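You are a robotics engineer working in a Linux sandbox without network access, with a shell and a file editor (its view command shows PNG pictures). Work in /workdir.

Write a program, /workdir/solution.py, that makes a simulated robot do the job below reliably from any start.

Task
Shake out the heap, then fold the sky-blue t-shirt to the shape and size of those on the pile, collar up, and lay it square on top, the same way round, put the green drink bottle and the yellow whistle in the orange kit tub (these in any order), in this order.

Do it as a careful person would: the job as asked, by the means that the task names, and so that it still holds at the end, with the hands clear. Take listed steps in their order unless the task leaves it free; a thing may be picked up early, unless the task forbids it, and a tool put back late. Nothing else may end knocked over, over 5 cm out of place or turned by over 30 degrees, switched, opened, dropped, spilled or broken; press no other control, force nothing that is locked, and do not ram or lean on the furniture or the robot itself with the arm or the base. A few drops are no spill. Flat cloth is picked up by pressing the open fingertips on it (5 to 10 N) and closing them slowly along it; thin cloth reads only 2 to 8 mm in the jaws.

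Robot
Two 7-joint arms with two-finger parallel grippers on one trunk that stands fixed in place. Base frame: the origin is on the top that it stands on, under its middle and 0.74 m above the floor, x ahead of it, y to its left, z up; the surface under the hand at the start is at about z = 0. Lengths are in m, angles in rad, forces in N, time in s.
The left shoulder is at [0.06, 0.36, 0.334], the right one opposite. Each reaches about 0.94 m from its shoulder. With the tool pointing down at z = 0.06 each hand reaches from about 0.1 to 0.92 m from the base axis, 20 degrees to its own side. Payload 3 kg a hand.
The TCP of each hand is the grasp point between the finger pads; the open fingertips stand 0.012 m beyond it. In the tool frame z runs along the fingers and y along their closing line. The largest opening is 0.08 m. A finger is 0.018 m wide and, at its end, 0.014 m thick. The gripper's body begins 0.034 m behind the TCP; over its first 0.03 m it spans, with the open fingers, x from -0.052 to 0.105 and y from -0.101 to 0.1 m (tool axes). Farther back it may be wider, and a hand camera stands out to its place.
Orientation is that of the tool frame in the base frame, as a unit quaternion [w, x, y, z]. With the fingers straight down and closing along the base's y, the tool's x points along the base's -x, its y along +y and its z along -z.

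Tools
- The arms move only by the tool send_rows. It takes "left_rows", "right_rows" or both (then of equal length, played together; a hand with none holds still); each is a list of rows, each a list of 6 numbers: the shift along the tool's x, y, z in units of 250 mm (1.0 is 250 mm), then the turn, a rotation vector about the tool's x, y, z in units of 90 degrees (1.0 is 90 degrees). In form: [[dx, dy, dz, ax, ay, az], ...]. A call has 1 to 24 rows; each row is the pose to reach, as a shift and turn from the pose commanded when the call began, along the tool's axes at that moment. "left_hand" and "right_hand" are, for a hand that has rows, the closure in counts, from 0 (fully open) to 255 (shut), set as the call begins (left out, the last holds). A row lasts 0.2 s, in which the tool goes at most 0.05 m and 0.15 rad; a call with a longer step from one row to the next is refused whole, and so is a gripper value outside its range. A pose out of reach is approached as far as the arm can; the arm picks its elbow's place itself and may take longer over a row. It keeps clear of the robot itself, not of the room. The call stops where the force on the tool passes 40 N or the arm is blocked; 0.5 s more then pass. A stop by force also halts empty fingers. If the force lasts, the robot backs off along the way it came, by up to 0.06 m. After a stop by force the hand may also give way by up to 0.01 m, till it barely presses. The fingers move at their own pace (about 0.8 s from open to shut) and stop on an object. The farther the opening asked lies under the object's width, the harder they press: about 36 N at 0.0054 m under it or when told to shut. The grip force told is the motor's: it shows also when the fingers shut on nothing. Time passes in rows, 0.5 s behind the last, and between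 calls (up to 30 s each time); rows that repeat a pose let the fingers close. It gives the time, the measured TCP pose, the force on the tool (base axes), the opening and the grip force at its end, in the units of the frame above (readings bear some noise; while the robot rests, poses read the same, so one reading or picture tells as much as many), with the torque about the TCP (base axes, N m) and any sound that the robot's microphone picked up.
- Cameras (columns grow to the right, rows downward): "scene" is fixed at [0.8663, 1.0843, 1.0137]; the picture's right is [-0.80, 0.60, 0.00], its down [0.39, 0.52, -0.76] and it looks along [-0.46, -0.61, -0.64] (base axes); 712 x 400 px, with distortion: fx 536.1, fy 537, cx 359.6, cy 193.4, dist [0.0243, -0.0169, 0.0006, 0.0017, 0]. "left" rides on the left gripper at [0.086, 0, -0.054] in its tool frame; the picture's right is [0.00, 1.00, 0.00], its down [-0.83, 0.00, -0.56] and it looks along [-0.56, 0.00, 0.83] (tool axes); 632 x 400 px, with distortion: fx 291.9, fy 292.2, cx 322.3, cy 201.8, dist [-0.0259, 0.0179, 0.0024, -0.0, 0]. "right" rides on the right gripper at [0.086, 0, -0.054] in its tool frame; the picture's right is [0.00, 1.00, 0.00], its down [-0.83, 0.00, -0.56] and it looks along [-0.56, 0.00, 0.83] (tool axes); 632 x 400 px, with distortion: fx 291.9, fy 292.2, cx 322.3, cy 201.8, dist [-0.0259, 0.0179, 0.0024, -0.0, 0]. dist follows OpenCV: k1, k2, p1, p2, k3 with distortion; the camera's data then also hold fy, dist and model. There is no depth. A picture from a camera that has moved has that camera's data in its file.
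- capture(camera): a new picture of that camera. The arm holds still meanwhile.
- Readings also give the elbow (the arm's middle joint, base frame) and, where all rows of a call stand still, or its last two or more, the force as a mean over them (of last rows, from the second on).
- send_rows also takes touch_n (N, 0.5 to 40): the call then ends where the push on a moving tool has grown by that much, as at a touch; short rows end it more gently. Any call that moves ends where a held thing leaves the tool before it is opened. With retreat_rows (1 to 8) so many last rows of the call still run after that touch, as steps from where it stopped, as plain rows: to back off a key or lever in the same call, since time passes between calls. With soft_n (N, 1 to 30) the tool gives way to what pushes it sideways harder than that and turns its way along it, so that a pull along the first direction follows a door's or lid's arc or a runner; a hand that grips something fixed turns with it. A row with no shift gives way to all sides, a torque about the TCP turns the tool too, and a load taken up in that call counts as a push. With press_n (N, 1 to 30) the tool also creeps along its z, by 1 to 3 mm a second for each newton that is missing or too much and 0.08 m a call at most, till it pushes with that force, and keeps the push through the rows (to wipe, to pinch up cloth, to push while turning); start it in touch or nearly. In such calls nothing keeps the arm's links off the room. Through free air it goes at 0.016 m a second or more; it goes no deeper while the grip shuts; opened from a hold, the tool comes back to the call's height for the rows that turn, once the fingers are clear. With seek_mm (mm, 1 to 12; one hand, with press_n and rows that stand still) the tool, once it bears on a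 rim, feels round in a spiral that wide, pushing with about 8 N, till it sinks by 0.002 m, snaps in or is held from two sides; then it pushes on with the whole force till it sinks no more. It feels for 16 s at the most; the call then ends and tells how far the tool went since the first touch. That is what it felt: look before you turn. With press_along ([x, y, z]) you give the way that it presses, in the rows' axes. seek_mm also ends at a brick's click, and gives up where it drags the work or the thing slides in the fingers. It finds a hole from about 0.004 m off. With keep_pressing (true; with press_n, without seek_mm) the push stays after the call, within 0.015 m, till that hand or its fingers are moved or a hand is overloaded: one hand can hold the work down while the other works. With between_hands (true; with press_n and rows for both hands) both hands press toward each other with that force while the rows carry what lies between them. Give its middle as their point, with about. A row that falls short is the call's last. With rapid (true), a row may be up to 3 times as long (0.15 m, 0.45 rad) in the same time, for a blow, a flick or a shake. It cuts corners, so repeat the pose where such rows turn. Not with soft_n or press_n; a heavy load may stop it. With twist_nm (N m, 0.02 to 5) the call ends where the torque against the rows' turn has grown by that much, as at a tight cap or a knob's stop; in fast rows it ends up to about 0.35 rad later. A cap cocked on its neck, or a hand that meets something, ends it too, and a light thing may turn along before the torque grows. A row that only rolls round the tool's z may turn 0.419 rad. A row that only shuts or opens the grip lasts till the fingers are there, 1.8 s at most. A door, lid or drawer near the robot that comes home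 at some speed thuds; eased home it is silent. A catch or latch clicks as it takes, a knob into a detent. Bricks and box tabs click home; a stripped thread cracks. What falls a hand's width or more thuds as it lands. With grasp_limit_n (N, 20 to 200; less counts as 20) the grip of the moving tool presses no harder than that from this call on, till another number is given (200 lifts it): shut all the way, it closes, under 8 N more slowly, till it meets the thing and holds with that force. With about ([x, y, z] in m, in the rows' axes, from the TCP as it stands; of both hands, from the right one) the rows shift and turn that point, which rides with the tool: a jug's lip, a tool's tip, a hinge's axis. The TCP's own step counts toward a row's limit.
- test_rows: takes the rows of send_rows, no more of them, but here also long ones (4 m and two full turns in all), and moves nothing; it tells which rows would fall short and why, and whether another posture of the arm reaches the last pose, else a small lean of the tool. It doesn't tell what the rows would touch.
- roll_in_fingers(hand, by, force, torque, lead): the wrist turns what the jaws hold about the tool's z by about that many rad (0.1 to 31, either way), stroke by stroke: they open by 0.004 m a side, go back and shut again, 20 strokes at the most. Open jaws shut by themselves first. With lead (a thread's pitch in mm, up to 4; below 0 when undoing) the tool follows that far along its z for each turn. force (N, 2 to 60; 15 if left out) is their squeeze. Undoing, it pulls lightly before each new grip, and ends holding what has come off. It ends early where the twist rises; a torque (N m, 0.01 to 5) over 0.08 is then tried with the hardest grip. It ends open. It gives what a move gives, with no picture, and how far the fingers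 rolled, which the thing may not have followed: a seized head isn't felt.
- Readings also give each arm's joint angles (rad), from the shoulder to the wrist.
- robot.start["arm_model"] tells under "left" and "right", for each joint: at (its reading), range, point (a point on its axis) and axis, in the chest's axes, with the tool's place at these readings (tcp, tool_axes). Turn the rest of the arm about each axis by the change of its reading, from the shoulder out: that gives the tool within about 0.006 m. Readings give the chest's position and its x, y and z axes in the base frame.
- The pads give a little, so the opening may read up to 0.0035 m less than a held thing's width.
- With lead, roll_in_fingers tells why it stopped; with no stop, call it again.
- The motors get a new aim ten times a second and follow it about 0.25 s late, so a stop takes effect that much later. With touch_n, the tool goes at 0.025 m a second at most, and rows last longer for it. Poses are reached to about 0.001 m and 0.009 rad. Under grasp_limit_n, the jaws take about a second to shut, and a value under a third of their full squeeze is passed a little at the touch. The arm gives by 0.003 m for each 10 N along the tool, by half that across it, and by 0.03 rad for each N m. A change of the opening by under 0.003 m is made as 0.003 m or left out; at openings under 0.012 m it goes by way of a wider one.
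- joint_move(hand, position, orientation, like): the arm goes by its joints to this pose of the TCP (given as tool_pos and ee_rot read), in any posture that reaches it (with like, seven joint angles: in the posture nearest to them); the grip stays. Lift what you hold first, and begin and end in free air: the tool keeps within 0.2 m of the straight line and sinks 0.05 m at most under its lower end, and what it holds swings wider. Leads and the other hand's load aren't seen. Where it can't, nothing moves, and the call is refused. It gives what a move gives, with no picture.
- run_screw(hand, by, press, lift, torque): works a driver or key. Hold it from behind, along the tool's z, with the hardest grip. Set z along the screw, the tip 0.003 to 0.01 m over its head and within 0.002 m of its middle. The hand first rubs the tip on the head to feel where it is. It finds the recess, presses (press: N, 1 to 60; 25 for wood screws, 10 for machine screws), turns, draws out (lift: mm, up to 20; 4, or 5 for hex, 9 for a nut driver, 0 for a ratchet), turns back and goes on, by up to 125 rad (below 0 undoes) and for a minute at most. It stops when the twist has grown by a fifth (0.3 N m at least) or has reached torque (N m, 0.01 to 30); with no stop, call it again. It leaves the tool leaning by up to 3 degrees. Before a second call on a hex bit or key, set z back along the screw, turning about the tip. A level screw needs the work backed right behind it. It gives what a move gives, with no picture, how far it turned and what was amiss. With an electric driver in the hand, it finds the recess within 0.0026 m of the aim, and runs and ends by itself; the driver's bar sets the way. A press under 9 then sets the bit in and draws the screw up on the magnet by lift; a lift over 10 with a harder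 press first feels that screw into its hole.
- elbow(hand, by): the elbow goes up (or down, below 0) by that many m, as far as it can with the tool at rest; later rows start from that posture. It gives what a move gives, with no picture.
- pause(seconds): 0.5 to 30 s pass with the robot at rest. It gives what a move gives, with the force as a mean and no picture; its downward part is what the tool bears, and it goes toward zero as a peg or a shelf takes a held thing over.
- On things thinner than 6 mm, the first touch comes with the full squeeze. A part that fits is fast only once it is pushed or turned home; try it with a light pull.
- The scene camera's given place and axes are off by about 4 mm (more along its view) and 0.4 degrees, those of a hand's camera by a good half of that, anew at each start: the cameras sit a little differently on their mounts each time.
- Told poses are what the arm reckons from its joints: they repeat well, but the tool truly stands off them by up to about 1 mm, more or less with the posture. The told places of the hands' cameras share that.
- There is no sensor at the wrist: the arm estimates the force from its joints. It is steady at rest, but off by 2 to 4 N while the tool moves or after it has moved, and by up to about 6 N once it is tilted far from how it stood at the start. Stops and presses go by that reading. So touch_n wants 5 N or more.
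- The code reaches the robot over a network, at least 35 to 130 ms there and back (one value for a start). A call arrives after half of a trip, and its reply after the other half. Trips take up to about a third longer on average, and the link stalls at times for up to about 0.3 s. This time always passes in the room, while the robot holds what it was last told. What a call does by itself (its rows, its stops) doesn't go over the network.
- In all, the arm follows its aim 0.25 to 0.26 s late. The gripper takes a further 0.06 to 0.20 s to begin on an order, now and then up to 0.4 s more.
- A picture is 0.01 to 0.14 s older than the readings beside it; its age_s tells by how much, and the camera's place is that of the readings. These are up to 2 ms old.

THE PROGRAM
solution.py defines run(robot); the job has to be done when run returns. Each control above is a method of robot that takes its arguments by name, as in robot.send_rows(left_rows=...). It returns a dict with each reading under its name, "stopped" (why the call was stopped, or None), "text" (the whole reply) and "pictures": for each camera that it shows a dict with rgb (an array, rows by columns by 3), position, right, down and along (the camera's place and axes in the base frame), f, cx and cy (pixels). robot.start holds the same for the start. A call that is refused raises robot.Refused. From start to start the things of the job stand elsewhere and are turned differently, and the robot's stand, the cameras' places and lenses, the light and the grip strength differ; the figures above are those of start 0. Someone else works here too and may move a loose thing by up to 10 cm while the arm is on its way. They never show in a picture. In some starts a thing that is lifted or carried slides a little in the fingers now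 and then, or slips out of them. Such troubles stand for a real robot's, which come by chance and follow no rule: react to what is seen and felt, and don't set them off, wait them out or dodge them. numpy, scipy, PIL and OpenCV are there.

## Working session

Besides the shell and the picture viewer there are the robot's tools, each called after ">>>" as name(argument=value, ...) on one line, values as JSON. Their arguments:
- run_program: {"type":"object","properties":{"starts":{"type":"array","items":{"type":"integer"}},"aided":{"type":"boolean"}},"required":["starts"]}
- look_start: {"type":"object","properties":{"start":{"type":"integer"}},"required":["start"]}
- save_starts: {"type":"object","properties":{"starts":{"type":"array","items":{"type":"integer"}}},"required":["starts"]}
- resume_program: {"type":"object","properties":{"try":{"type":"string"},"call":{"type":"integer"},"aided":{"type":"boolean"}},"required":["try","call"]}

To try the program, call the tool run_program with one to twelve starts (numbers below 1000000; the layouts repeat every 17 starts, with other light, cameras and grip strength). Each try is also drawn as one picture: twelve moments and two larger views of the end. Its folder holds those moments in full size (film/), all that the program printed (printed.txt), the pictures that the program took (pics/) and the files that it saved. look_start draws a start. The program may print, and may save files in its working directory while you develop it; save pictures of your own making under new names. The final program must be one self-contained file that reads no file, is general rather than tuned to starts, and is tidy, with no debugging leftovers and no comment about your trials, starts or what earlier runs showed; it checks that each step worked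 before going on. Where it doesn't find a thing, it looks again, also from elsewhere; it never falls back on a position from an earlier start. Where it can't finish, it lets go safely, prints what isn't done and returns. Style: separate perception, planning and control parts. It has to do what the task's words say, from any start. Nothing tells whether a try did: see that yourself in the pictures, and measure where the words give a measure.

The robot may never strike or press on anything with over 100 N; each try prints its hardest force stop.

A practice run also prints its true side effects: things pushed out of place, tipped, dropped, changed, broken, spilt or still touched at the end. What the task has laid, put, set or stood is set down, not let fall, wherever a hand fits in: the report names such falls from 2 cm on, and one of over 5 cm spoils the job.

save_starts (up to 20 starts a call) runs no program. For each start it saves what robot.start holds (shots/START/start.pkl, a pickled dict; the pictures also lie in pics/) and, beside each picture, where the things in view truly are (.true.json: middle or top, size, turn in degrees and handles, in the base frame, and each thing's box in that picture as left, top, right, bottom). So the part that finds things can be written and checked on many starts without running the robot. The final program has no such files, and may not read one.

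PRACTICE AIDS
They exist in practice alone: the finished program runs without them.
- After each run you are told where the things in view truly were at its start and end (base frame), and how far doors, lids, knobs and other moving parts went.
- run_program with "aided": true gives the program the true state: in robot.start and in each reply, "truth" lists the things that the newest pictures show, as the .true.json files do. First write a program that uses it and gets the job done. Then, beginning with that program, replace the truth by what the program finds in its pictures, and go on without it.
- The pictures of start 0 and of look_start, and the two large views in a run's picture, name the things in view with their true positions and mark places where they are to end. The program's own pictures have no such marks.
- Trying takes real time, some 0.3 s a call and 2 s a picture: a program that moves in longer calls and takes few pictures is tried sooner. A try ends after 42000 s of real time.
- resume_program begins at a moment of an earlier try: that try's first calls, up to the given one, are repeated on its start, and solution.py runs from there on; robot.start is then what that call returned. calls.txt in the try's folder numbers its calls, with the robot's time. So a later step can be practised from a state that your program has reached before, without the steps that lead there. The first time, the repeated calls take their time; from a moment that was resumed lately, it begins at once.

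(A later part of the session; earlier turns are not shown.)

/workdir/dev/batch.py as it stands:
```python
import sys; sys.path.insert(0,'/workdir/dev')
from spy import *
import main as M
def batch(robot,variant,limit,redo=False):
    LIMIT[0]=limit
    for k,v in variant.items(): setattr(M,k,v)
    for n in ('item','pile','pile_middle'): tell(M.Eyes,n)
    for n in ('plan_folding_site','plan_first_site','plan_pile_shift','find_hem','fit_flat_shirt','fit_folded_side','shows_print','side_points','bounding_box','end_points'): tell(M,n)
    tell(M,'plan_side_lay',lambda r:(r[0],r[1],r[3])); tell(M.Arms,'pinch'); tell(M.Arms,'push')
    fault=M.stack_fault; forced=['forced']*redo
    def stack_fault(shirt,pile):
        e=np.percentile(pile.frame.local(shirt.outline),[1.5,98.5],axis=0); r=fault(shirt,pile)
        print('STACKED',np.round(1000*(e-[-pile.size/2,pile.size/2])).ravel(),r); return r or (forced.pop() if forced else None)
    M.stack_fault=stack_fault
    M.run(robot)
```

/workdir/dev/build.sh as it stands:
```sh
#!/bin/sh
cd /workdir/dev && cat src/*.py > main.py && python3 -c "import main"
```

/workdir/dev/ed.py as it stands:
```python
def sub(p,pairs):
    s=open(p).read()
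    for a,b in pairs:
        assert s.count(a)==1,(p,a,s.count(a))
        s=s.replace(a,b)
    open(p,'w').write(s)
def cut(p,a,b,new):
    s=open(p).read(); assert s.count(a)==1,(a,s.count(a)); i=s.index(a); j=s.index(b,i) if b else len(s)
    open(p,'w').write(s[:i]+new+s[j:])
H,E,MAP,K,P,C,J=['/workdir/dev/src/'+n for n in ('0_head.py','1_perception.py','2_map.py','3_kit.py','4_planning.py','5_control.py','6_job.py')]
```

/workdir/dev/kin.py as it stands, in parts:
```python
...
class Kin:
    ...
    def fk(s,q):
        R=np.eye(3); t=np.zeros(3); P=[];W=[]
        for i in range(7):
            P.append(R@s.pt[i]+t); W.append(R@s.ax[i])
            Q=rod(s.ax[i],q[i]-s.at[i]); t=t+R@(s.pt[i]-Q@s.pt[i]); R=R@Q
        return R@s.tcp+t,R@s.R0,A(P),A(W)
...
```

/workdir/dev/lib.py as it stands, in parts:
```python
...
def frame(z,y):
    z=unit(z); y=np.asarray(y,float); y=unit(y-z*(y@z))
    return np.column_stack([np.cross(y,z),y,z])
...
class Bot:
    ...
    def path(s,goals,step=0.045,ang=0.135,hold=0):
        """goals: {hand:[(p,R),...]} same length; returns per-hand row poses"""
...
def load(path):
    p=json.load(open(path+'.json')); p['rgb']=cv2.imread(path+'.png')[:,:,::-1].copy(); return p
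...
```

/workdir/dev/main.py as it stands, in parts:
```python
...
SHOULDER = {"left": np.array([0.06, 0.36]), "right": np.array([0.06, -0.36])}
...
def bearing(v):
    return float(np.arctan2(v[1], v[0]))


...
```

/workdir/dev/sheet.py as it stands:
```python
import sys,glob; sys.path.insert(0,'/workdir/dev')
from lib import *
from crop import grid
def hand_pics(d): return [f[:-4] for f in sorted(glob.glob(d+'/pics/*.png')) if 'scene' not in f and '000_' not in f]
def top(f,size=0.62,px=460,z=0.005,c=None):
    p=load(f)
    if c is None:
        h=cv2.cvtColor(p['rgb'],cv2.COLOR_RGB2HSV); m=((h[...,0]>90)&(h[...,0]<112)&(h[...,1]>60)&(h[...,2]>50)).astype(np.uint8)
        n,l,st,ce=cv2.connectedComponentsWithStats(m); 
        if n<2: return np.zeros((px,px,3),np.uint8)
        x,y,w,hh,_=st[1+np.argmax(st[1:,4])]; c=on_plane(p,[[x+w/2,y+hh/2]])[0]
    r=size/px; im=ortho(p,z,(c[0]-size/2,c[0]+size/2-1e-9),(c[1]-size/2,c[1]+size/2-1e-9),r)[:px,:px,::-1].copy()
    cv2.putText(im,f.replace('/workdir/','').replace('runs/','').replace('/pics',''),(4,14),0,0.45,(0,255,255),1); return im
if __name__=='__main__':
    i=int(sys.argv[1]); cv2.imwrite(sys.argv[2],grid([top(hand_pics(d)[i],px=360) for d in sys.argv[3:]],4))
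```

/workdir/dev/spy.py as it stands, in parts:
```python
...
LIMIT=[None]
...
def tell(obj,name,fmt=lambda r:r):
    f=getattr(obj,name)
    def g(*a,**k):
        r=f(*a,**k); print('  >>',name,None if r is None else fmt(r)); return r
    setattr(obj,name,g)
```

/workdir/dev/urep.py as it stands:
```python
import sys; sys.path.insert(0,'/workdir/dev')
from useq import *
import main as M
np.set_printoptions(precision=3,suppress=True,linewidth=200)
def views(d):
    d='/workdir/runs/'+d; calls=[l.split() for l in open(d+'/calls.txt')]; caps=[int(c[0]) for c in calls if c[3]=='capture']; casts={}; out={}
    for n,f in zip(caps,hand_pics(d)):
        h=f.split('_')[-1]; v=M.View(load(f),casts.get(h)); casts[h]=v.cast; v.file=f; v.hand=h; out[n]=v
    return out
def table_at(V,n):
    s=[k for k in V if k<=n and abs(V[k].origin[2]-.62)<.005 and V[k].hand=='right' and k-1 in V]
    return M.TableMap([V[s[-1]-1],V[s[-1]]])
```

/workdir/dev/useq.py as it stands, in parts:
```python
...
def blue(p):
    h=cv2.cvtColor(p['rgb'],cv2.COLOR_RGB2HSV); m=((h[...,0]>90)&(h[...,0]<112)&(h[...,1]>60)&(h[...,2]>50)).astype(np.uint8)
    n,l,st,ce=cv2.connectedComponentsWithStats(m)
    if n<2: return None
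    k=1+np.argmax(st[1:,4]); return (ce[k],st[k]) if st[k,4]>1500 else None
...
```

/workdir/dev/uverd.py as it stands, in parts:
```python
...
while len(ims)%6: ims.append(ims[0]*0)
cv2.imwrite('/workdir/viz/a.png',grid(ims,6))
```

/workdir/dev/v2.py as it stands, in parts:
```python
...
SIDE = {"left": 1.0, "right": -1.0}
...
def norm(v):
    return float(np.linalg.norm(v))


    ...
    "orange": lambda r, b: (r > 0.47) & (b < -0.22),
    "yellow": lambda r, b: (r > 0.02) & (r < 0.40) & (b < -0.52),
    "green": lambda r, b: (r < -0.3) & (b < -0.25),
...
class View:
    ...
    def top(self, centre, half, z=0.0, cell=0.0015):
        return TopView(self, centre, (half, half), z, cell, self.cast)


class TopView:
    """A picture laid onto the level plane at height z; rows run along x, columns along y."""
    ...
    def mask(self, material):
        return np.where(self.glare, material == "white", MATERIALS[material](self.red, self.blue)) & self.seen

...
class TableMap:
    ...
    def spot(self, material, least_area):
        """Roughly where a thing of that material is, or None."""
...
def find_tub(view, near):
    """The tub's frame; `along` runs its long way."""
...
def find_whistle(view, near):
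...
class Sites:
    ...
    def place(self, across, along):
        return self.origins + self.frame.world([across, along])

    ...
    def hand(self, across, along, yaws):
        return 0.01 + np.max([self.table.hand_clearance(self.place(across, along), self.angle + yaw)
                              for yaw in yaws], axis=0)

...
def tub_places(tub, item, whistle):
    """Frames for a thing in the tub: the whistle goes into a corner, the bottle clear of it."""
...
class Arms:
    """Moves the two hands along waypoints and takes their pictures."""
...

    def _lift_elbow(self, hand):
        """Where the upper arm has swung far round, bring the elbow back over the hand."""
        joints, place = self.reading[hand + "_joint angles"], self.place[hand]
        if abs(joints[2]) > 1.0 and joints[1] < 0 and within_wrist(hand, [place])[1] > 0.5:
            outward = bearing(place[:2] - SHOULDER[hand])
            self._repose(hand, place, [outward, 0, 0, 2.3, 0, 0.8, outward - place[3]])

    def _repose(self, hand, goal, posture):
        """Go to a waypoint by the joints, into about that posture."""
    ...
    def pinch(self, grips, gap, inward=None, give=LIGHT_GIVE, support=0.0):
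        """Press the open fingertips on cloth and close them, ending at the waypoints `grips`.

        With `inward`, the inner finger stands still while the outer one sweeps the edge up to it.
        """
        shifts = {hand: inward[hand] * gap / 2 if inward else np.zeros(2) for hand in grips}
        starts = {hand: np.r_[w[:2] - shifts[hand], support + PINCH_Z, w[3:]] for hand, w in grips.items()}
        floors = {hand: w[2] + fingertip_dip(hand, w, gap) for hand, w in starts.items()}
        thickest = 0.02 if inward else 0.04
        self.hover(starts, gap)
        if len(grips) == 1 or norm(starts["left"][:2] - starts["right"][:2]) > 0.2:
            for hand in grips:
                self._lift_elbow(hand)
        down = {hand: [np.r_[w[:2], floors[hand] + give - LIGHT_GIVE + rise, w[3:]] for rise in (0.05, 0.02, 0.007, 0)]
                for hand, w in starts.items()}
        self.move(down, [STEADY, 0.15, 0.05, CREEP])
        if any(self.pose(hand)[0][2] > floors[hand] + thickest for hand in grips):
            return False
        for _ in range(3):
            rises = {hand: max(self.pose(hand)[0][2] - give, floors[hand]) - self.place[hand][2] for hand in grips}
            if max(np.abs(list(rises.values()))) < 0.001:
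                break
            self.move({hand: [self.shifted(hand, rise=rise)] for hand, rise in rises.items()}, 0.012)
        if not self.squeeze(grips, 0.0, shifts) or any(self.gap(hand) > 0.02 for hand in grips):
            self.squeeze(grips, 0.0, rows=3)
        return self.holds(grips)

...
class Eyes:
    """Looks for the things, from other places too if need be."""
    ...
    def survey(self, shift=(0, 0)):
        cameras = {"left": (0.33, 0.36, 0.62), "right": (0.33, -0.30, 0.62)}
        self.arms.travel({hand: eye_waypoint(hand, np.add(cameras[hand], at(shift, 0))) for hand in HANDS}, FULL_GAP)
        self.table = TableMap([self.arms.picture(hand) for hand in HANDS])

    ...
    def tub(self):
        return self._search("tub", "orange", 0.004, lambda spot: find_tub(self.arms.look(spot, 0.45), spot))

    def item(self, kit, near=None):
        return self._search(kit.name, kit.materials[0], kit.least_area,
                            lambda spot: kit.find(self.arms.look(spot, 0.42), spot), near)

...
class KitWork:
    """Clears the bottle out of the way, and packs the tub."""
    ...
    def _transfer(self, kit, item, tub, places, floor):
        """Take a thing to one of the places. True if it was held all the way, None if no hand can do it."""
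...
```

```bash
cd /workdir; python3 - <<'EOF'
import sys; sys.path.insert(0,'/workdir/dev')
from urep import *
V=views('021_start1018')
for n,v in V.items():
    if n<120: continue
    p=np.array([0.22,-0.245]) if n<222 else np.array([0.201,-0.287])
    t=v.top(p,0.03,0.016,0.001); y=(t.blue<-0.35)&(t.red<0.35)&(t.red>0)&t.seen
    m=t.mask('yellow'); w=M.find_whistle(v,p)
    print(n,v.file[-9:],v.origin.round(2),'px',y.sum(),m.sum(),'r,b',np.round([np.median(t.red[y]),np.median(t.blue[y])],2) if y.any() else '', 'tub' , None if w is None else (w.frame.origin,round(w.frame.angle,2)))
EOF
cat > solution.py <<'EOF'
import sys; sys.path.insert(0,'/workdir/dev')
from batch import *
@logged
def run(robot):
    LIMIT[0]=900
    arms=M.Arms(robot); eyes=M.Eyes(arms); kit=M.KitWork(arms,eyes)
    for n in ('item','tub'): tell(M.Eyes,n)
    tell(M.Arms,'feasible'); tell(M.KitWork,'_transfer')
    eyes.survey(); tub=eyes.tub(); item=eyes.item(M.WHISTLE)
    kit._transfer(M.WHISTLE,item,tub,M.tub_places(tub,item,None),M.TUB_FLOOR)
EOF
```

```text
120 /151_left [0.05 0.59 0.45] px 0 0 r,b  tub None
122 /153_left [0.33 0.36 0.62] px 1310 1064 r,b [ 0.2  -0.78] tub (array([ 0.228, -0.231]), -2.01)
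123 154_right [ 0.33 -0.3   0.62] px 845 70 r,b [ 0.1  -0.41] tub None
125 156_right [ 0.27 -0.16  0.45] px 1009 804 r,b [ 0.16 -0.69] tub (array([ 0.226, -0.237]), -2.13)
127 158_right [ 0.27 -0.25  0.42] px 877 62 r,b [ 0.1  -0.45] tub None
129 /161_left [0.29 0.41 0.62] px 559 485 r,b [ 0.28 -0.85] tub None
130 162_right [ 0.29 -0.25  0.62] px 871 21 r,b [ 0.1  -0.44] tub None
132 164_right [ 0.27 -0.19  0.42] px 922 428 r,b [ 0.1  -0.51] tub (array([ 0.224, -0.24 ]), 0.83)
136 /168_left [ 0.28 -0.17  0.15] px 1097 1025 r,b [ 0.22 -1.08] tub (array([ 0.224, -0.242]), -2.17)
146 /179_left [0.33 0.36 0.62] px 1365 1109 r,b [ 0.19 -0.74] tub None
147 180_right [ 0.33 -0.3   0.62] px 876 72 r,b [ 0.1  -0.42] tub None
149 182_right [ 0.27 -0.16  0.45] px 1007 811 r,b [ 0.17 -0.69] tub (array([ 0.226, -0.237]), -2.13)
151 184_right [ 0.27 -0.26  0.42] px 832 32 r,b [ 0.09 -0.42] tub None
153 /186_left [0.29 0.41 0.62] px 623 533 r,b [ 0.27 -0.78] tub None
154 187_right [ 0.29 -0.25  0.62] px 846 19 r,b [ 0.09 -0.43] tub None
156 190_right [ 0.27 -0.19  0.42] px 894 261 r,b [ 0.09 -0.51] tub None
158 /192_left [0.37 0.31 0.62] px 1304 1078 r,b [ 0.2  -0.85] tub (array([ 0.227, -0.232]), -2.05)
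159 193_right [ 0.37 -0.35  0.62] px 970 303 r,b [ 0.11 -0.44] tub (array([ 0.217, -0.255]), 0.75)
161 195_right [ 0.27 -0.3   0.42] px 576 172 r,b [ 0.12 -0.45] tub None
163 /197_left [0.33 0.36 0.62] px 1320 1059 r,b [ 0.19 -0.77] tub (array([ 0.227, -0.231]), -2.03)
164 198_right [ 0.33 -0.3   0.62] px 924 134 r,b [ 0.12 -0.44] tub None
166 200_right [ 0.27 -0.25  0.42] px 874 85 r,b [ 0.11 -0.45] tub None
168 /202_left [0.29 0.41 0.62] px 676 573 r,b [ 0.26 -0.73] tub None
169 203_right [ 0.29 -0.25  0.62] px 837 18 r,b [ 0.09 -0.41] tub None
171 205_right [ 0.27 -0.19  0.42] px 910 331 r,b [ 0.11 -0.51] tub (array([ 0.223, -0.244]), 0.7)
175 /209_left [ 0.28 -0.18  0.15] px 1033 977 r,b [ 0.24 -1.02] tub (array([ 0.225, -0.24 ]), -2.19)
183 /218_left [0.33 0.36 0.62] px 1285 1032 r,b [ 0.2  -0.75] tub (array([ 0.227, -0.229]), -2.02)
184 219_right [ 0.33 -0.3   0.62] px 914 112 r,b [ 0.11 -0.44] tub None
186 221_right [ 0.27 -0.16  0.45] px 1006 799 r,b [ 0.17 -0.69] tub (array([ 0.226, -0.237]), -2.13)
188 223_right [ 0.27 -0.25  0.42] px 881 63 r,b [ 0.11 -0.43] tub None
190 /225_left [0.29 0.41 0.62] px 520 451 r,b [ 0.27 -0.88] tub None
191 227_right [ 0.29 -0.25  0.62] px 820 19 r,b [ 0.09 -0.42] tub None
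193 229_right [ 0.27 -0.19  0.42] px 901 259 r,b [ 0.09 -0.5 ] tub None
195 /231_left [0.37 0.31 0.62] px 1316 1087 r,b [ 0.2  -0.85] tub (array([ 0.227, -0.232]), -2.04)
196 232_right [ 0.37 -0.35  0.62] px 968 280 r,b [ 0.11 -0.43] tub (array([ 0.216, -0.257]), 0.71)
198 234_right [ 0.27 -0.3   0.42] px 540 153 r,b [ 0.12 -0.45] tub None
200 /236_left [0.33 0.36 0.62] px 1294 1049 r,b [ 0.16 -0.75] tub (array([ 0.228, -0.23 ]), -2.02)
201 237_right [ 0.33 -0.3   0.62] px 926 122 r,b [ 0.11 -0.44] tub None
203 239_right [ 0.27 -0.25  0.42] px 875 74 r,b [ 0.11 -0.45] tub None
205 /241_left [0.29 0.41 0.62] px 490 427 r,b [ 0.28 -0.95] tub None
206 242_right [ 0.29 -0.25  0.62] px 858 26 r,b [ 0.1  -0.44] tub None
208 244_right [ 0.27 -0.19  0.42] px 914 369 r,b [ 0.11 -0.51] tub (array([ 0.228, -0.237]), -2.35)
218 /255_left [ 0.14 -0.23  0.16] px 955 996 r,b [ 0.25 -1.1 ] tub (array([ 0.234, -0.236]), -2.23)
230 /268_left [0.33 0.36 0.62] px 483 432 r,b [ 0.16 -0.8 ] tub None
231 269_right [ 0.33 -0.3   0.62] px 815 189 r,b [ 0.09 -0.5 ] tub None
233 271_right [ 0.27 -0.16  0.45] px 922 748 r,b [ 0.16 -0.72] tub (array([ 0.207, -0.277]), -2.42)
235 273_right [ 0.27 -0.28  0.42] px 810 237 r,b [ 0.1 -0.5] tub None
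237 /275_left [0.29 0.41 0.62] px 0 0 r,b  tub None
238 276_right [ 0.29 -0.25  0.62] px 744 119 r,b [ 0.1  -0.48] tub None
240 /278_left [0.37 0.31 0.62] px 1011 834 r,b [ 0.13 -0.79] tub (array([ 0.208, -0.269]), -2.26)
241 279_right [ 0.37 -0.35  0.62] px 892 433 r,b [ 0.11 -0.52] tub (array([ 0.199, -0.285]), -2.6)
243 281_right [ 0.27 -0.34  0.42] px 559 146 r,b [ 0.1  -0.44] tub None
245 /284_left [0.33 0.36 0.62] px 492 441 r,b [ 0.17 -0.83] tub None
246 285_right [ 0.33 -0.3   0.62] px 795 185 r,b [ 0.09 -0.48] tub None
248 287_right [ 0.27 -0.28  0.42] px 782 187 r,b [ 0.09 -0.48] tub None
250 /289_left [0.29 0.41 0.62] px 0 0 r,b  tub None
251 290_right [ 0.29 -0.25  0.62] px 774 171 r,b [ 0.1  -0.49] tub None
253 /292_left [0.37 0.31 0.62] px 1022 850 r,b [ 0.19 -0.81] tub (array([ 0.209, -0.269]), -2.25)
254 293_right [ 0.37 -0.35  0.62] px 884 381 r,b [ 0.1  -0.51] tub None
256 295_right [ 0.27 -0.33  0.42] px 616 154 r,b [ 0.09 -0.45] tub None
```

```bash
cd /workdir; cat > dev/hue.py <<'EOF'
import sys; sys.path.insert(0,'/workdir/dev')
from urep import *
import os
H=np.zeros((200,200))
for d in sorted(glob.glob('/workdir/runs/02[01]_*')):
    V=views(os.path.basename(d)); ks=list(V)
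    for n in ks[:8]+ks[-14:]:
        v=V[n]
        if v.origin[2]<0.3: continue
        t=M.TopView(v,(0.38,0.0),(0.34,0.54),0.01,0.002,v.cast)
        g=np.hypot(*np.gradient(t.blue))+np.hypot(*np.gradient(t.red)); m=t.seen&(g<0.05)
        H+=np.histogram2d(t.red[m],t.blue[m],200,[[-0.6,1.0],[-1.4,0.2]])[0]
im=cv2.applyColorMap(np.uint8(255*np.log1p(H)/np.log1p(H.max())),cv2.COLORMAP_JET); im=cv2.resize(im,None,fx=4,fy=4,interpolation=0)
for r in np.arange(-0.6,1,0.2): y=int((r+0.6)/1.6*800); cv2.line(im,(0,y),(800,y),(255,255,255),1); cv2.putText(im,'r%.1f'%r,(0,y+12),0,0.45,(255,255,255))
for b in np.arange(-1.4,0.2,0.2): x=int((b+1.4)/1.6*800); cv2.line(im,(x,0),(x,800),(255,255,255),1); cv2.putText(im,'b%.1f'%b,(x,795),0,0.45,(255,255,255))
cv2.imwrite('/workdir/viz/a.png',im)
EOF
python3 dev/hue.py
```

```text
(no output)
```

View /workdir/viz/a.png

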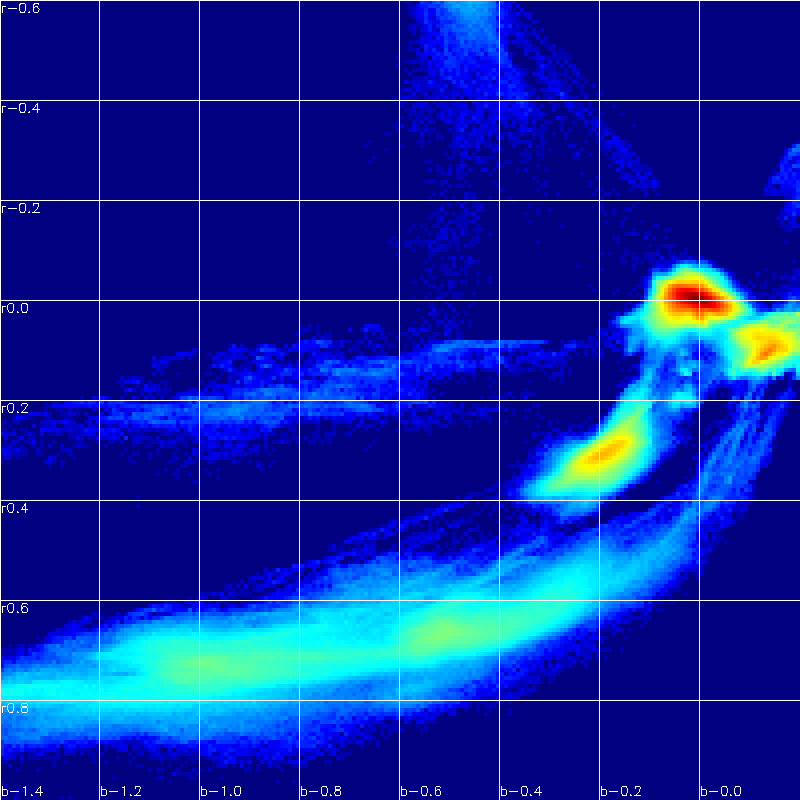

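>>> resume_program(try="021_start1018", call=121, aided=true)

```text
start 1018: the program ran to its end; ended at 277 s after 22 calls; force stops 0; side effects: none; picture: runs/022_start1018/film.png
truly, at the start (base frame, m): sky-blue t-shirt middle [0.308, 0.635, 0.032], its own corners (two of the hem, then the upper outer ends) [[0.312, 0.556, 0.001], [0.304, 0.628, 0.001], [0.407, 0.684, 0.001], [0.231, 0.581, 0.001]], the middle of its top edge [0.331, 0.719, 0.005], 21% lying open; green drink bottle middle [0.205, -0.109, 0.078], turned -85.0 degrees; tub top [0.092, -0.168, 0.012], turned -85.0 degrees; yellow whistle middle [0.217, -0.243, 0.018], turned -50.0 degrees
truly, at the end (base frame, m): sky-blue t-shirt middle [0.044, 0.587, 0.064], its own corners (two of the hem, then the upper outer ends) [[0.13, 0.627, 0.061], [0.122, 0.578, 0.061], [0.087, 0.508, 0.062], [0.033, 0.678, 0.059]], the middle of its top edge [0.156, 0.608, 0.051], 27% lying open; green drink bottle middle [0.357, -0.509, 0.07], turned -176.0 degrees; tub top [0.091, -0.168, 0.012], turned -85.0 degrees; yellow whistle middle [0.217, -0.243, 0.018], turned -50.0 degrees; football kit board middle [0.134, -0.165, 0.004], turned -85.0 degrees; orange kit tub middle [0.091, -0.168, 0.033], turned -85.0 degrees
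ok
```

```bash
cd /workdir; cp solution.py dev/w_kit.py; cp dev/v2.py solution.py; grep -v "^         h0" runs/022_start1018/log.txt | cut -c1-260 | tail -24
```

```text
[4] look/travel t=255.8 real=12 L=[0.36  0.431 0.5  ] F=[0 0 1] g=0.0796 q=-0.7 -0.8 0.3 R=[ 0.286 -0.161  0.35 ] F=[1 0 2] g=0.0796 q=1.0 -0.3 -0.5
[5] capture right tub/look/picture
  >> tub Frame(origin=array([ 0.092, -0.17 ]), angle=np.float64(1.654587766806749))
[6] look/travel t=257.2 real=18 R=[ 0.312 -0.25   0.328] F=[1 1 3] g=0.0796 q=0.9 -0.6 -0.6
[7] capture right item/look/picture
[8] survey/travel t=259.5 real=26 L=[0.345 0.41  0.535] F=[0 1 1] g=0.0796 q=-0.7 -0.6 0.4 R=[ 0.346 -0.25   0.536] F=[ 1 -1  3] g=0.0796 q=0.9 -0.6 -0.5
[9] capture left g/item/survey/picture
[10] capture right g/item/survey/picture
[11] look/travel t=261.2 real=34 L=[0.359 0.43  0.5  ] F=[ 0 -1  2] g=0.0796 q=-0.7 -0.8 0.3 R=[ 0.304 -0.193  0.325] F=[2 0 2] g=0.0796 q=1.0 -0.4 -0.5
[12] capture right item/look/picture
  >> item Item(frame=Frame(origin=array([ 0.223, -0.24 ]), angle=0.7533088718185862), z=0.016, round=True)
[13] g/feasible/travel t=263.4 real=41 R=[ 0.36 -0.43  0.5 ] F=[-1 -1  1] g=0.0796 q=0.7 -1.0 -0.5
[14] test_rows every row is in reach
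  >> feasible ('left', array([[ 0.223, -0.24 ,  0.016, -2.388,  0.   ],
       [ 0.106, -0.134,  0.016, -1.487,  0.   ]]))
[15] g/_transfer/travel t=266.4 real=52 L=[ 0.223 -0.241  0.107] F=[1 0 0] g=0.0464 q=-1.0 -0.7 2.3
[16] capture left g/_transfer/picture
[17] g/_transfer t=267.3 real=57 L=[ 0.224 -0.241  0.077] F=[2 0 1] g=0.0464 q=-1.0 -0.8 2.4
[18] g/_transfer/feel_down t=271.5 real=70 L=[ 0.225 -0.242  0.039] F=[ 1 -1  2] g=0.0464 q=-1.1 -0.9 2.4 STOP=stopped in row 18 (left hand): the force on the tool changed by as much as was asked; the commanded pose now lies on the row's line, as far along as 
[19] g/_transfer t=272.5 real=73 L=[ 0.224 -0.241  0.042] F=[ 1  0 -1] g=0.0464 q=-1.1 -0.9 2.4
[20] g/_transfer/squeeze t=274.3 real=79 L=[ 0.224 -0.241  0.042] F=[ 1  0 -1] g=0.0 q=-1.1 -0.9 2.4
[21] g/_transfer/squeeze t=276.0 real=84 L=[ 0.224 -0.241  0.042] F=[ 1  0 -1] g=0.046 q=-1.1 -0.9 2.4
[22] g/_transfer t=277.0 real=87 L=[ 0.224 -0.241  0.112] F=[-1 -1  1] g=0.046 q=-1.1 -0.7 2.3
  >> _transfer False
```

```bash
cd /workdir; cat dev/kin.py | head -40; python3 - <<'EOF'
import pickle,numpy as np
s=pickle.load(open('/workdir/shots/15/start.pkl','rb'))
for h in ('left','right'):
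    m=s['arm_model'][h]; print(h,s[h+'_joint angles'],s[h+'_tool_pos'])
    for j in (m['joints'] if 'joints' in m else m): print('  ',j)
C=pickle.load(open('/workdir/runs/022_start1018/calls.pkl','rb'))
for n in (15,17,18,19): print(C[n][2]['left_joint angles'],C[n][2]['left_elbow'],C[n][2]['left_ft_torque'])
print(C[18][2]['text'][:600])
EOF
```

```text
import pickle, numpy as np
from scipy.spatial.transform import Rotation as Rot
A=np.array
def rod(a,t):
    K=A([[0,-a[2],a[1]],[a[2],0,-a[0]],[-a[1],a[0],0]]); return np.eye(3)+np.sin(t)*K+(1-np.cos(t))*K@K
class Kin:
    def __init__(s,m,chest=(0,0,0.334)):
        s.at=A(m['at']); s.lo,s.hi=A(m['range']).T; s.pt=A(m['point'])+chest; s.ax=A(m['axis']); s.ax/=np.linalg.norm(s.ax,axis=1)[:,None]
        s.tcp=A(m['tcp'])+chest; u,_,v=np.linalg.svd(A(m['tool_axes']).T); s.R0=u@v
    def fk(s,q):
        R=np.eye(3); t=np.zeros(3); P=[];W=[]
        for i in range(7):
            P.append(R@s.pt[i]+t); W.append(R@s.ax[i])
            Q=rod(s.ax[i],q[i]-s.at[i]); t=t+R@(s.pt[i]-Q@s.pt[i]); R=R@Q
        return R@s.tcp+t,R@s.R0,A(P),A(W)
    def ik(s,p,R,q,it=60):
        q=A(q,float); mid=(s.lo+s.hi)/2; half=(s.hi-s.lo)/2
        for k in range(it):
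            x,Q,P,W=s.fk(q); e=np.r_[p-x,0.3*Rot.from_matrix(R@Q.T).as_rotvec()]
            if np.linalg.norm(e)<3e-4 and k>3: break
            J=np.vstack([np.cross(W,x-P).T,0.3*W.T])
            free=np.ones(7)
            for _ in range(2):
                Jf=J*free; Ji=Jf.T@np.linalg.inv(Jf@Jf.T+1e-4*np.eye(6))
                u=(q-mid)/half; g=-0.3*u**7; g[2]-=0.05*q[2]
                dq=Ji@e+(np.eye(7)-Ji@Jf)@(g*free)*(k<10)
                free=free*~(((q>=s.hi-1e-6)&(dq>0))|((q<=s.lo+1e-6)&(dq<0)))
            dq*=min(1,0.3/np.abs(dq).max()+1e-9) if np.abs(dq).max()>0 else 1
            q=np.clip(q+dq,s.lo,s.hi)
        x,Q,_,_=s.fk(q)
        return q,np.linalg.norm(p-x),Rot.from_matrix(R@Q.T).magnitude()
def kins(s=0):
    d=pickle.load(open(f'/workdir/shots/{s}/start.pkl','rb'))
    return {h:Kin(d['arm_model'][h]) for h in ('left','right')}
if __name__=='__main__':
    import sys; sys.path.insert(0,'/workdir/dev')
    from lib import down
    K=kins(0)['right']
    for pitch in (-0.6,-0.3,0,0.3,0.6,0.9):
        out=[]
left [-0.356, -0.572, -0.045, 2.529, -0.026, 1.185, -0.384] [0.4028, 0.5074, 0.3692]
   at
   range
   point
   axis
   slides
   tcp
   tool_axes
right [0.426, 0.468, 0.094, 1.497, -0.045, 1.178, 0.529] [0.6645, -0.0278, 0.3011]
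   at
   range
   point
   axis
   slides
   tcp
   tool_axes
[-1.0, -0.724, 2.304, 2.019, 0.962, 0.59, -1.703] [-0.0239, 0.1161, 0.534] [-0.09, -0.01, 0.02]
[-1.047, -0.778, 2.367, 1.997, 1.025, 0.555, -1.744] [-0.022, 0.1018, 0.5168] [0.04, 0.21, -0.02]
[-1.103, -0.853, 2.436, 1.955, 1.096, 0.518, -1.791] [-0.0181, 0.087, 0.4949] [0.07, -0.09, -0.01]
[-1.15, -0.862, 2.409, 1.874, 0.986, 0.757, -1.709] [-0.0042, 0.0819, 0.4929] [-0.02, 0.07, -0.08]
t: 271.5
left_tool_pos: [0.2245, -0.2417, 0.0389]
left_ee_rot: [0.099, 0.924, 0.369, -0.011]
left_force: [0.7, -1.4, 1.9]
left_ft_torque: [0.07, -0.09, -0.01]
left_finger_gap: 0.0464
left_finger_force: 0.0
left_joint angles: [-1.103, -0.853, 2.436, 1.955, 1.096, 0.518, -1.791]
left_elbow: [-0.0181, 0.087, 0.4949]
right_tool_pos: [0.3596, -0.4301, 0.5002]
right_ee_rot: [-0.001, -0.002, 1.0, 0.001]
right_force: [-1.2, -0.7, 1.9]
right_ft_torque: [0.28, 0.01, -0.41]
right_finger_gap: 0.0796
right_finger_force: 0.0
right_joint angles: [0.695, -0.976, -0.525, 2.295, -0.433, 1.738, 0.302]
right_elbo
```

```bash
cd /workdir; python3 - <<'EOF'
import sys; sys.path.insert(0,'/workdir/dev')
import pickle,numpy as np,glob
np.set_printoptions(precision=2,suppress=True,linewidth=200)
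from kin import *
import main as M
s=pickle.load(open('/workdir/shots/15/start.pkl','rb'))
for h in ('left','right'):
    K=Kin(s['arm_model'][h]); print(h,np.array(s['arm_model'][h]['range']).T)
    for q in ([0.5,0,0,2.3,0,0.8,0],[0.5,0,0,2.3,0,0.8,0.5],[0,0.3,0,2.0,0,0.84,0.5]):
        x,R,P,W=K.fk(np.array(q)); print('  ',q,x,'bearing %.2f'%M.bearing(x[:2]-M.SHOULDER[h]),'yaw %.2f'%(M.bearing(R[:2,1])-np.pi/2),'z',R[:,2])
# joint moves by _lift_elbow in aided logs
n=0
for f in sorted(glob.glob('/workdir/runs/01[3-9]*/log.txt')):
    for l in open(f):
        if '_lift_elbow' in l and n<14: print(f[14:27],l[:170].rstrip()); n+=1
EOF
```

```text
left [[-2.86 -1.73 -2.86  0.1  -2.86 -0.58 -3.65]
 [ 2.86  1.73  2.86  3.04  2.86  3.12  2.08]]
   [0.5, 0, 0, 2.3, 0, 0.8, 0] [0.52 0.11 0.25] bearing -0.50 yaw -0.50 z [ 0.04 -0.02 -1.  ]
   [0.5, 0, 0, 2.3, 0, 0.8, 0.5] [0.52 0.11 0.25] bearing -0.50 yaw -0.00 z [ 0.04 -0.02 -1.  ]
   [0, 0.3, 0, 2.0, 0, 0.84, 0.5] [0.66 0.36 0.21] bearing 0.00 yaw 0.50 z [ 0.  0. -1.]
right [[-2.86 -1.73 -2.86  0.1  -2.86 -0.58 -3.65]
 [ 2.86  1.73  2.86  3.04  2.86  3.12  2.08]]
   [0.5, 0, 0, 2.3, 0, 0.8, 0] [ 0.52 -0.11  0.25] bearing 0.50 yaw 0.50 z [ 0.04  0.02 -1.  ]
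   [0.5, 0, 0, 2.3, 0, 0.8, 0.5] [ 0.52 -0.11  0.25] bearing 0.50 yaw 0.00 z [ 0.04  0.02 -1.  ]
   [0, 0.3, 0, 2.0, 0, 0.84, 0.5] [ 0.66 -0.36  0.21] bearing -0.00 yaw -0.50 z [ 0. -0. -1.]
019_start340/ [102] _pinch_both/g/pinch/_lift_elbow/_repose t=213.2 real=4090 L=[0.392 0.281 0.13 ] F=[-1  1 -3] g=0.0335 q=1.5 -1.4 -1.6 joint_move
019_start343/ [55] _pinch_both/g/pinch/_lift_elbow/_repose t=103.1 real=1847 L=[0.298 0.187 0.13 ] F=[1 0 0] g=0.034 q=0.1 -0.3 0.7 joint_move
019_start343/ [63] _pinch_both/g/pinch/_lift_elbow/_repose t=123.7 real=2171 R=[ 0.522 -0.199  0.13 ] F=[0 0 2] g=0.0449 q=0.5 0.2 -0.1 joint_move
019_start343/ [145] _pinch_both/g/pinch/_lift_elbow/_repose t=304.1 real=5581 R=[ 0.246 -0.094  0.13 ] F=[0 1 1] g=0.0343 q=0.7 -0.2 0.3 joint_move
019_start346/ [62] _pinch_both/g/pinch/_lift_elbow/_repose t=102.3 real=1716 R=[ 0.205 -0.052  0.129] F=[0 1 0] g=0.0342 q=0.7 -0.2 0.5 joint_move
019_start346/ [78] _pinch_both/g/pinch/_lift_elbow/_repose t=143.6 real=2371 L=[0.298 0.165 0.13 ] F=[-1  2  0] g=0.0346 q=0.1 -0.3 0.8 joint_move
019_start346/ [117] _unfold/g/pinch/_lift_elbow/_repose t=230.1 real=3913 R=[ 0.44  -0.352  0.153] F=[ 0  2 -1] g=0.0496 q=-0.1 -0.1 0.1 joint_move
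019_start346/ [178] _pinch_both/g/pinch/_lift_elbow/_repose t=370.7 real=6269 R=[ 0.351 -0.105  0.13 ] F=[0 3 2] g=0.0346 q=0.6 -0.0 0.1 joint_move
019_start346/ [213] _pinch_both/g/pinch/_lift_elbow/_repose t=462.0 real=7392 L=[0.29  0.151 0.13 ] F=[-1  1 -1] g=0.0339 q=0.1 -0.3 0.8 joint_move
019_start349/ [63] _pinch_both/g/pinch/_lift_elbow/_repose t=125.8 real=2433 R=[ 0.286 -0.204  0.13 ] F=[1 0 1] g=0.0338 q=0.1 -0.4 0.6 joint_move
019_start351/ [57] _pinch_both/g/pinch/_lift_elbow/_repose t=114.0 real=2362 R=[0.266 0.015 0.131] F=[1 1 2] g=0.0337 q=1.1 0.0 -0.0 joint_move
019_start351/ [98] _pinch_both/g/pinch/_lift_elbow/_repose t=209.6 real=3851 L=[0.429 0.104 0.13 ] F=[0 0 1] g=0.04 q=-1.0 1.3 1.5 joint_move
019_start353/ [62] _pinch_both/g/pinch/_lift_elbow/_repose t=97.6 real=1621 R=[ 0.194 -0.049  0.13 ] F=[1 1 2] g=0.0337 q=0.6 -0.2 0.6 joint_move
019_start354/ [55] _pinch_both/g/pinch/_lift_elbow/_repose t=109.8 real=1932 R=[ 0.36  -0.195  0.13 ] F=[0 1 1] g=0.0343 q=-0.0 -0.2 0.6 joint_move
```

```bash
cd /workdir/dev; python3 - <<'EOF'
from ed import *
sub(E,[('''"yellow": lambda r, b: (r > 0.02) & (r < 0.40) & (b < -0.52),''','''"yellow": lambda r, b: (r > 0.02) & (r < 0.40) & (b < -0.25) & (b + 1.4 * r < -0.12),''')])
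sub(C,[('''            outward = bearing(place[:2] - SHOULDER[hand])
            self._repose(hand, place, [outward, 0, 0, 2.3, 0, 0.8, outward - place[3]])''','''            outward, mirror = bearing(place[:2] - SHOULDER[hand]), -SIDE[hand]
            self._repose(hand, place, [mirror * outward, 0, 0, 2.3, 0, 0.8, mirror * (outward - place[3])])'''),
 ('def _lift_elbow','def lift_elbow'),('self._lift_elbow(hand)','self.lift_elbow(hand)')])
EOF
sh build.sh; cat > tubtrack.py <<'EOF'
import sys; sys.path.insert(0,'/workdir/dev')
from urep import *
import os
for d in sys.argv[1:]:
    V=views(d); T=table_at(V,3); p=T.spot('orange',0.004); last=None; out=[]
    for n,v in V.items():
        if v.origin[2]<0.3: continue
        f=M.find_tub(v,p)
        if f is None: continue
        if last is None or M.norm(f.origin-last)>0.006: out.append((n,v.hand[0],round(v.origin[2],2),f.origin.round(3).tolist(),round(np.degrees(f.angle))%180)); last=f.origin
        else: seen=n
    print(d,out)
EOF
python3 tubtrack.py 021_start1020 021_start1022 021_start1016 | sed 's/np.float64//g' | cut -c1-1500
```

```text
021_start1020 [(2, 'l', (0.62), [0.134, -0.108], 90), (3, 'r', (0.62), [0.136, -0.114], 90), (20, 'l', (0.62), [0.134, -0.107], 90), (21, 'r', (0.62), [0.136, -0.114], 90), (125, 'l', (0.62), [0.159, -0.087], 90), (126, 'r', (0.62), [0.162, -0.094], 90), (132, 'l', (0.62), [0.159, -0.087], 90), (133, 'r', (0.62), [0.162, -0.094], 90), (151, 'l', (0.62), [0.162, -0.088], 90), (152, 'r', (0.62), [0.165, -0.095], 90)]
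021_start1022 [(5, 'l', (0.45), [0.576, 0.256], 94), (37, 'r', (0.66), [0.578, 0.248], 94), (85, 'r', (0.66), [0.573, 0.235], 101), (158, 'l', (0.45), [0.573, 0.244], 100)]
021_start1016 [(2, 'l', (0.62), [0.566, 0.309], 90), (98, 'r', (0.66), [0.56, 0.306], 90), (181, 'l', (0.66), [0.578, 0.301], 98)]
```

```bash
cd /workdir; python3 dev/useq.py viz/a.png 9 170 0.8 021_start1016
```

```text
(no output)
```

View /workdir/viz/a.png

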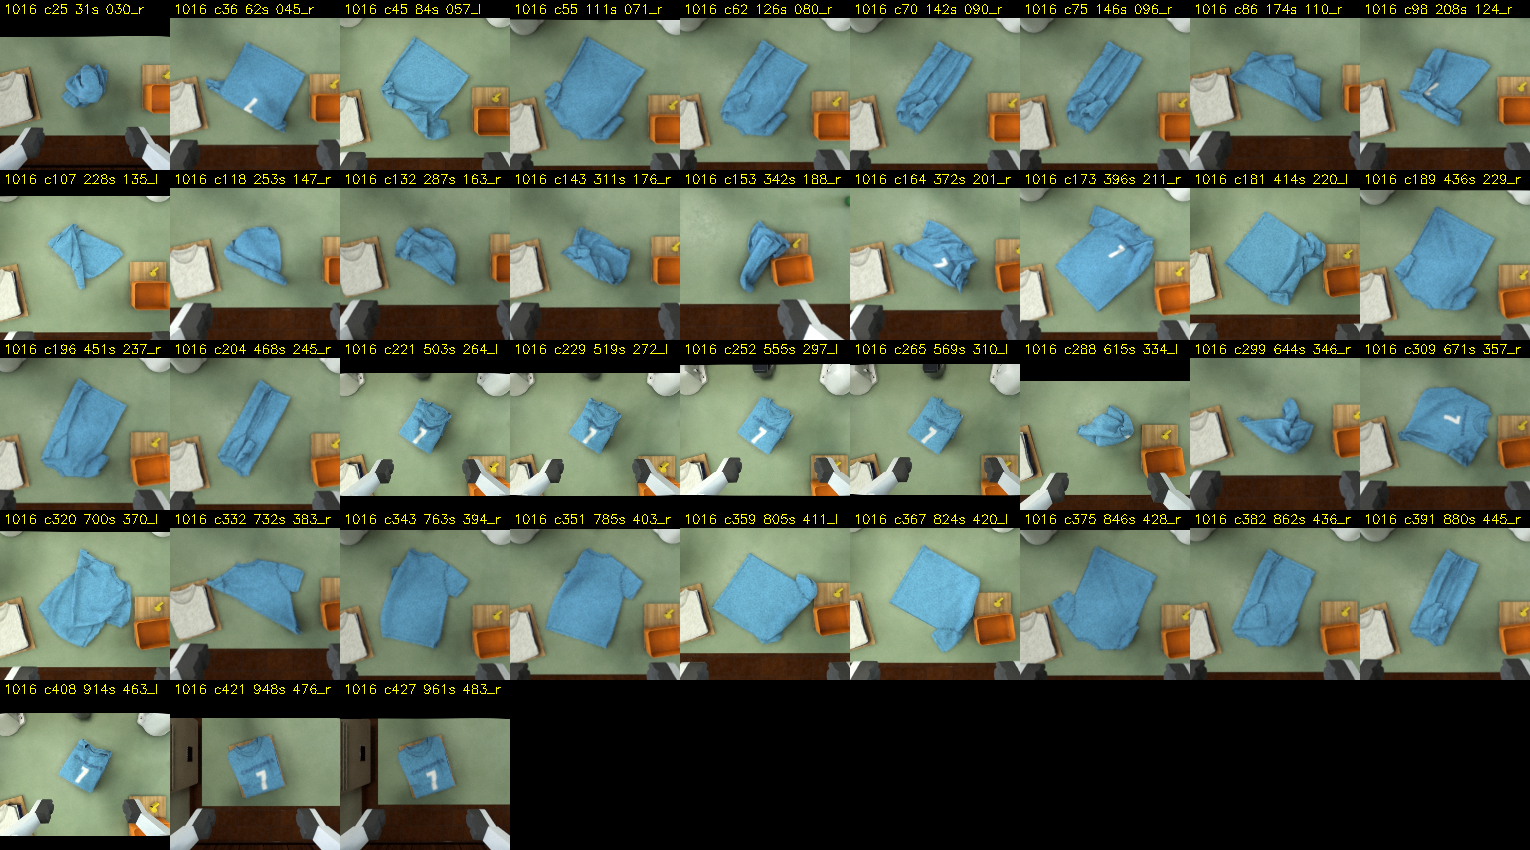

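```bash
cd /workdir; awk '$1>=143 && $1<=153 || $1>=204 && $1<=288' runs/021_start1016/calls.txt | awk '{printf "%s:%s:%s ",$1,$2,substr($4,1,4)}'; echo;  python3 dev/useq.py viz/a.png 5 300 0.4 021_start1016:50-76 021_start1016:200-270
```

```text
143:311.2:capt 144:314.3:send 145:316.7:send 146:322.9:send 147:325.3:send 148:329.5:send 149:334.7:send 150:336.1:send 151:337.1:send 152:341.5:send 153:341.6:capt 204:468.5:capt 205:471.4:send 206:474.4:send 207:475.2:send 208:477.3:send 209:481.7:send 210:483.6:send 211:484.9:send 212:487.9:send 213:488.0:capt 214:490.2:send 215:495.4:send 216:497.1:send 217:498.5:send 218:500.7:send 219:500.8:capt 220:502.8:send 221:502.9:capt 222:506.0:send 223:508.3:send 224:509.2:send 225:510.2:send 226:511.4:send 227:515.7:join 228:518.6:send 229:518.6:capt 230:521.3:send 231:525.5:send 232:527.1:send 233:530.0:send 234:530.9:send 235:531.7:send 236:533.1:send 237:537.0:send 238:539.8:send 239:539.9:capt 240:540.8:send 241:540.9:capt 242:542.0:send 243:542.1:capt 244:542.9:send 245:548.0:join 246:550.1:send 247:550.2:capt 248:551.7:send 249:551.8:capt 250:551.9:capt 251:554.7:send 252:554.8:capt 253:558.0:send 254:558.0:capt 255:559.7:send 256:559.8:capt 257:561.9:send 258:561.9:capt 259:564.1:send 260:564.2:capt 261:566.3:send 262:566.4:capt 263:566.5:capt 264:568.7:send 265:568.8:capt 266:570.9:send 267:571.0:test 268:573.7:send 269:576.1:send 270:576.9:send 271:583.0:send 272:586.4:send 273:590.1:send 274:591.5:send 275:592.5:send 276:595.1:send 277:600.3:send 278:601.9:send 279:604.0:send 280:605.0:send 281:609.3:join 282:610.7:send 283:610.8:capt 284:612.4:send 285:612.4:capt 286:612.5:capt 287:615.4:send 288:615.4:capt 
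```

View /workdir/viz/a.png

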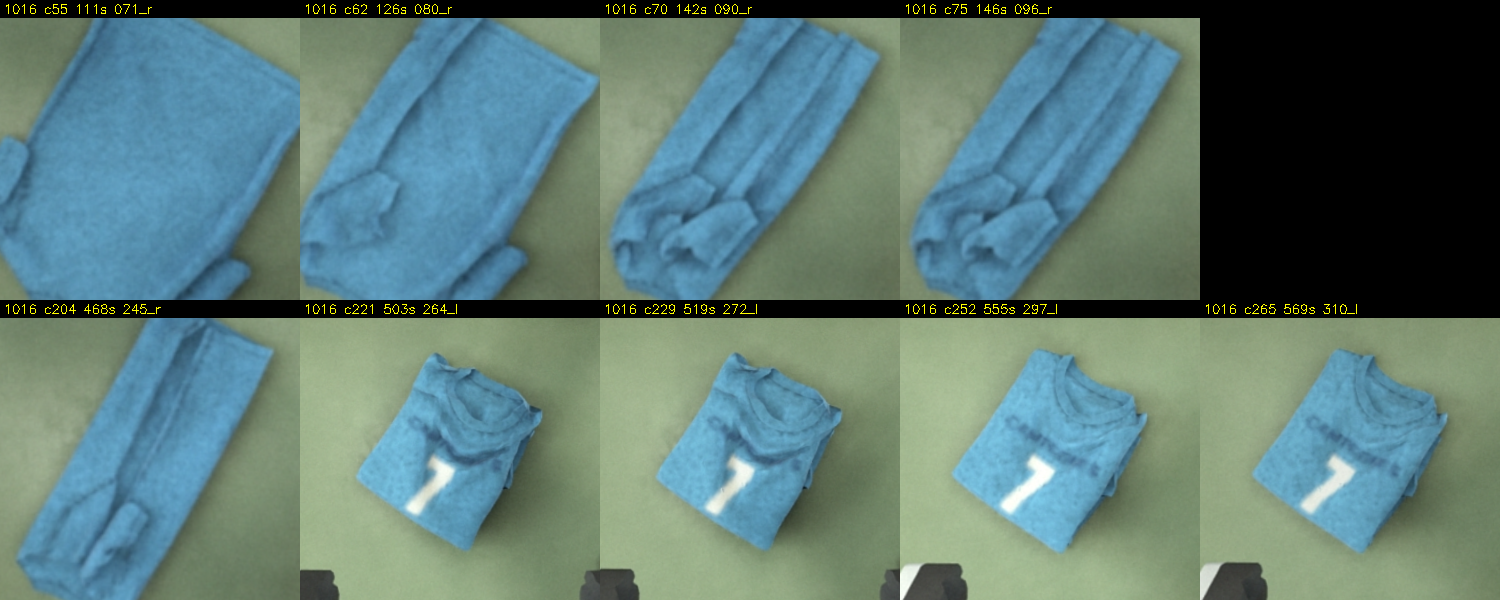

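```bash
cd /workdir; awk '$1>=24 && $1<=125' runs/021_start1022/calls.txt | awk '{printf "%s:%s:%s ",$1,$2,substr($4,1,4)}'; echo;  python3 dev/useq.py viz/a.png 6 250 0.9 021_start1022:20-135 021_start1013:20-90
```

```text
24:32.7:send 25:32.8:capt 26:36.5:send 27:38.9:send 28:39.7:send 29:42.8:send 30:45.1:send 31:50.6:send 32:52.2:send 33:56.2:send 34:58.1:send 35:59.1:send 36:61.9:send 37:62.0:capt 38:66.1:send 39:68.6:send 40:69.6:send 41:71.8:send 42:73.9:send 43:78.5:send 44:80.1:send 45:84.4:send 46:84.7:capt 47:89.7:send 48:92.7:send 49:93.7:send 50:95.3:send 51:99.3:send 52:104.0:send 53:106.0:send 54:107.4:send 55:110.0:join 56:113.3:send 57:113.5:capt 58:116.4:send 59:119.2:send 60:120.0:send 61:122.2:send 62:126.3:send 63:131.6:send 64:133.2:send 65:137.0:send 66:137.1:capt 67:140.6:send 68:143.4:send 69:144.2:send 70:146.4:send 71:151.4:send 72:156.6:send 73:159.5:send 74:163.7:send 75:163.8:capt 76:167.4:send 77:169.8:send 78:171.5:send 79:174.0:send 80:178.8:send 81:180.4:send 82:181.9:send 83:186.0:join 84:189.1:send 85:189.2:capt 86:192.9:send 87:195.7:send 88:197.3:send 89:201.3:send 90:206.7:send 91:209.1:send 92:212.1:send 93:214.8:send 94:217.5:send 95:217.6:capt 96:221.8:send 97:223.8:join 98:226.8:send 99:228.4:send 100:232.7:send 101:239.0:send 102:240.7:send 103:244.0:send 104:244.2:capt 105:247.7:send 106:250.3:send 107:251.1:send 108:252.7:send 109:254.9:send 110:256.6:send 111:260.4:send 112:260.5:capt 113:263.4:send 114:265.9:send 115:267.5:send 116:269.8:send 117:271.4:send 118:274.7:send 119:275.0:capt 120:277.8:send 121:282.1:send 122:282.9:send 123:285.0:send 124:289.4:send 125:295.3:send 
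```

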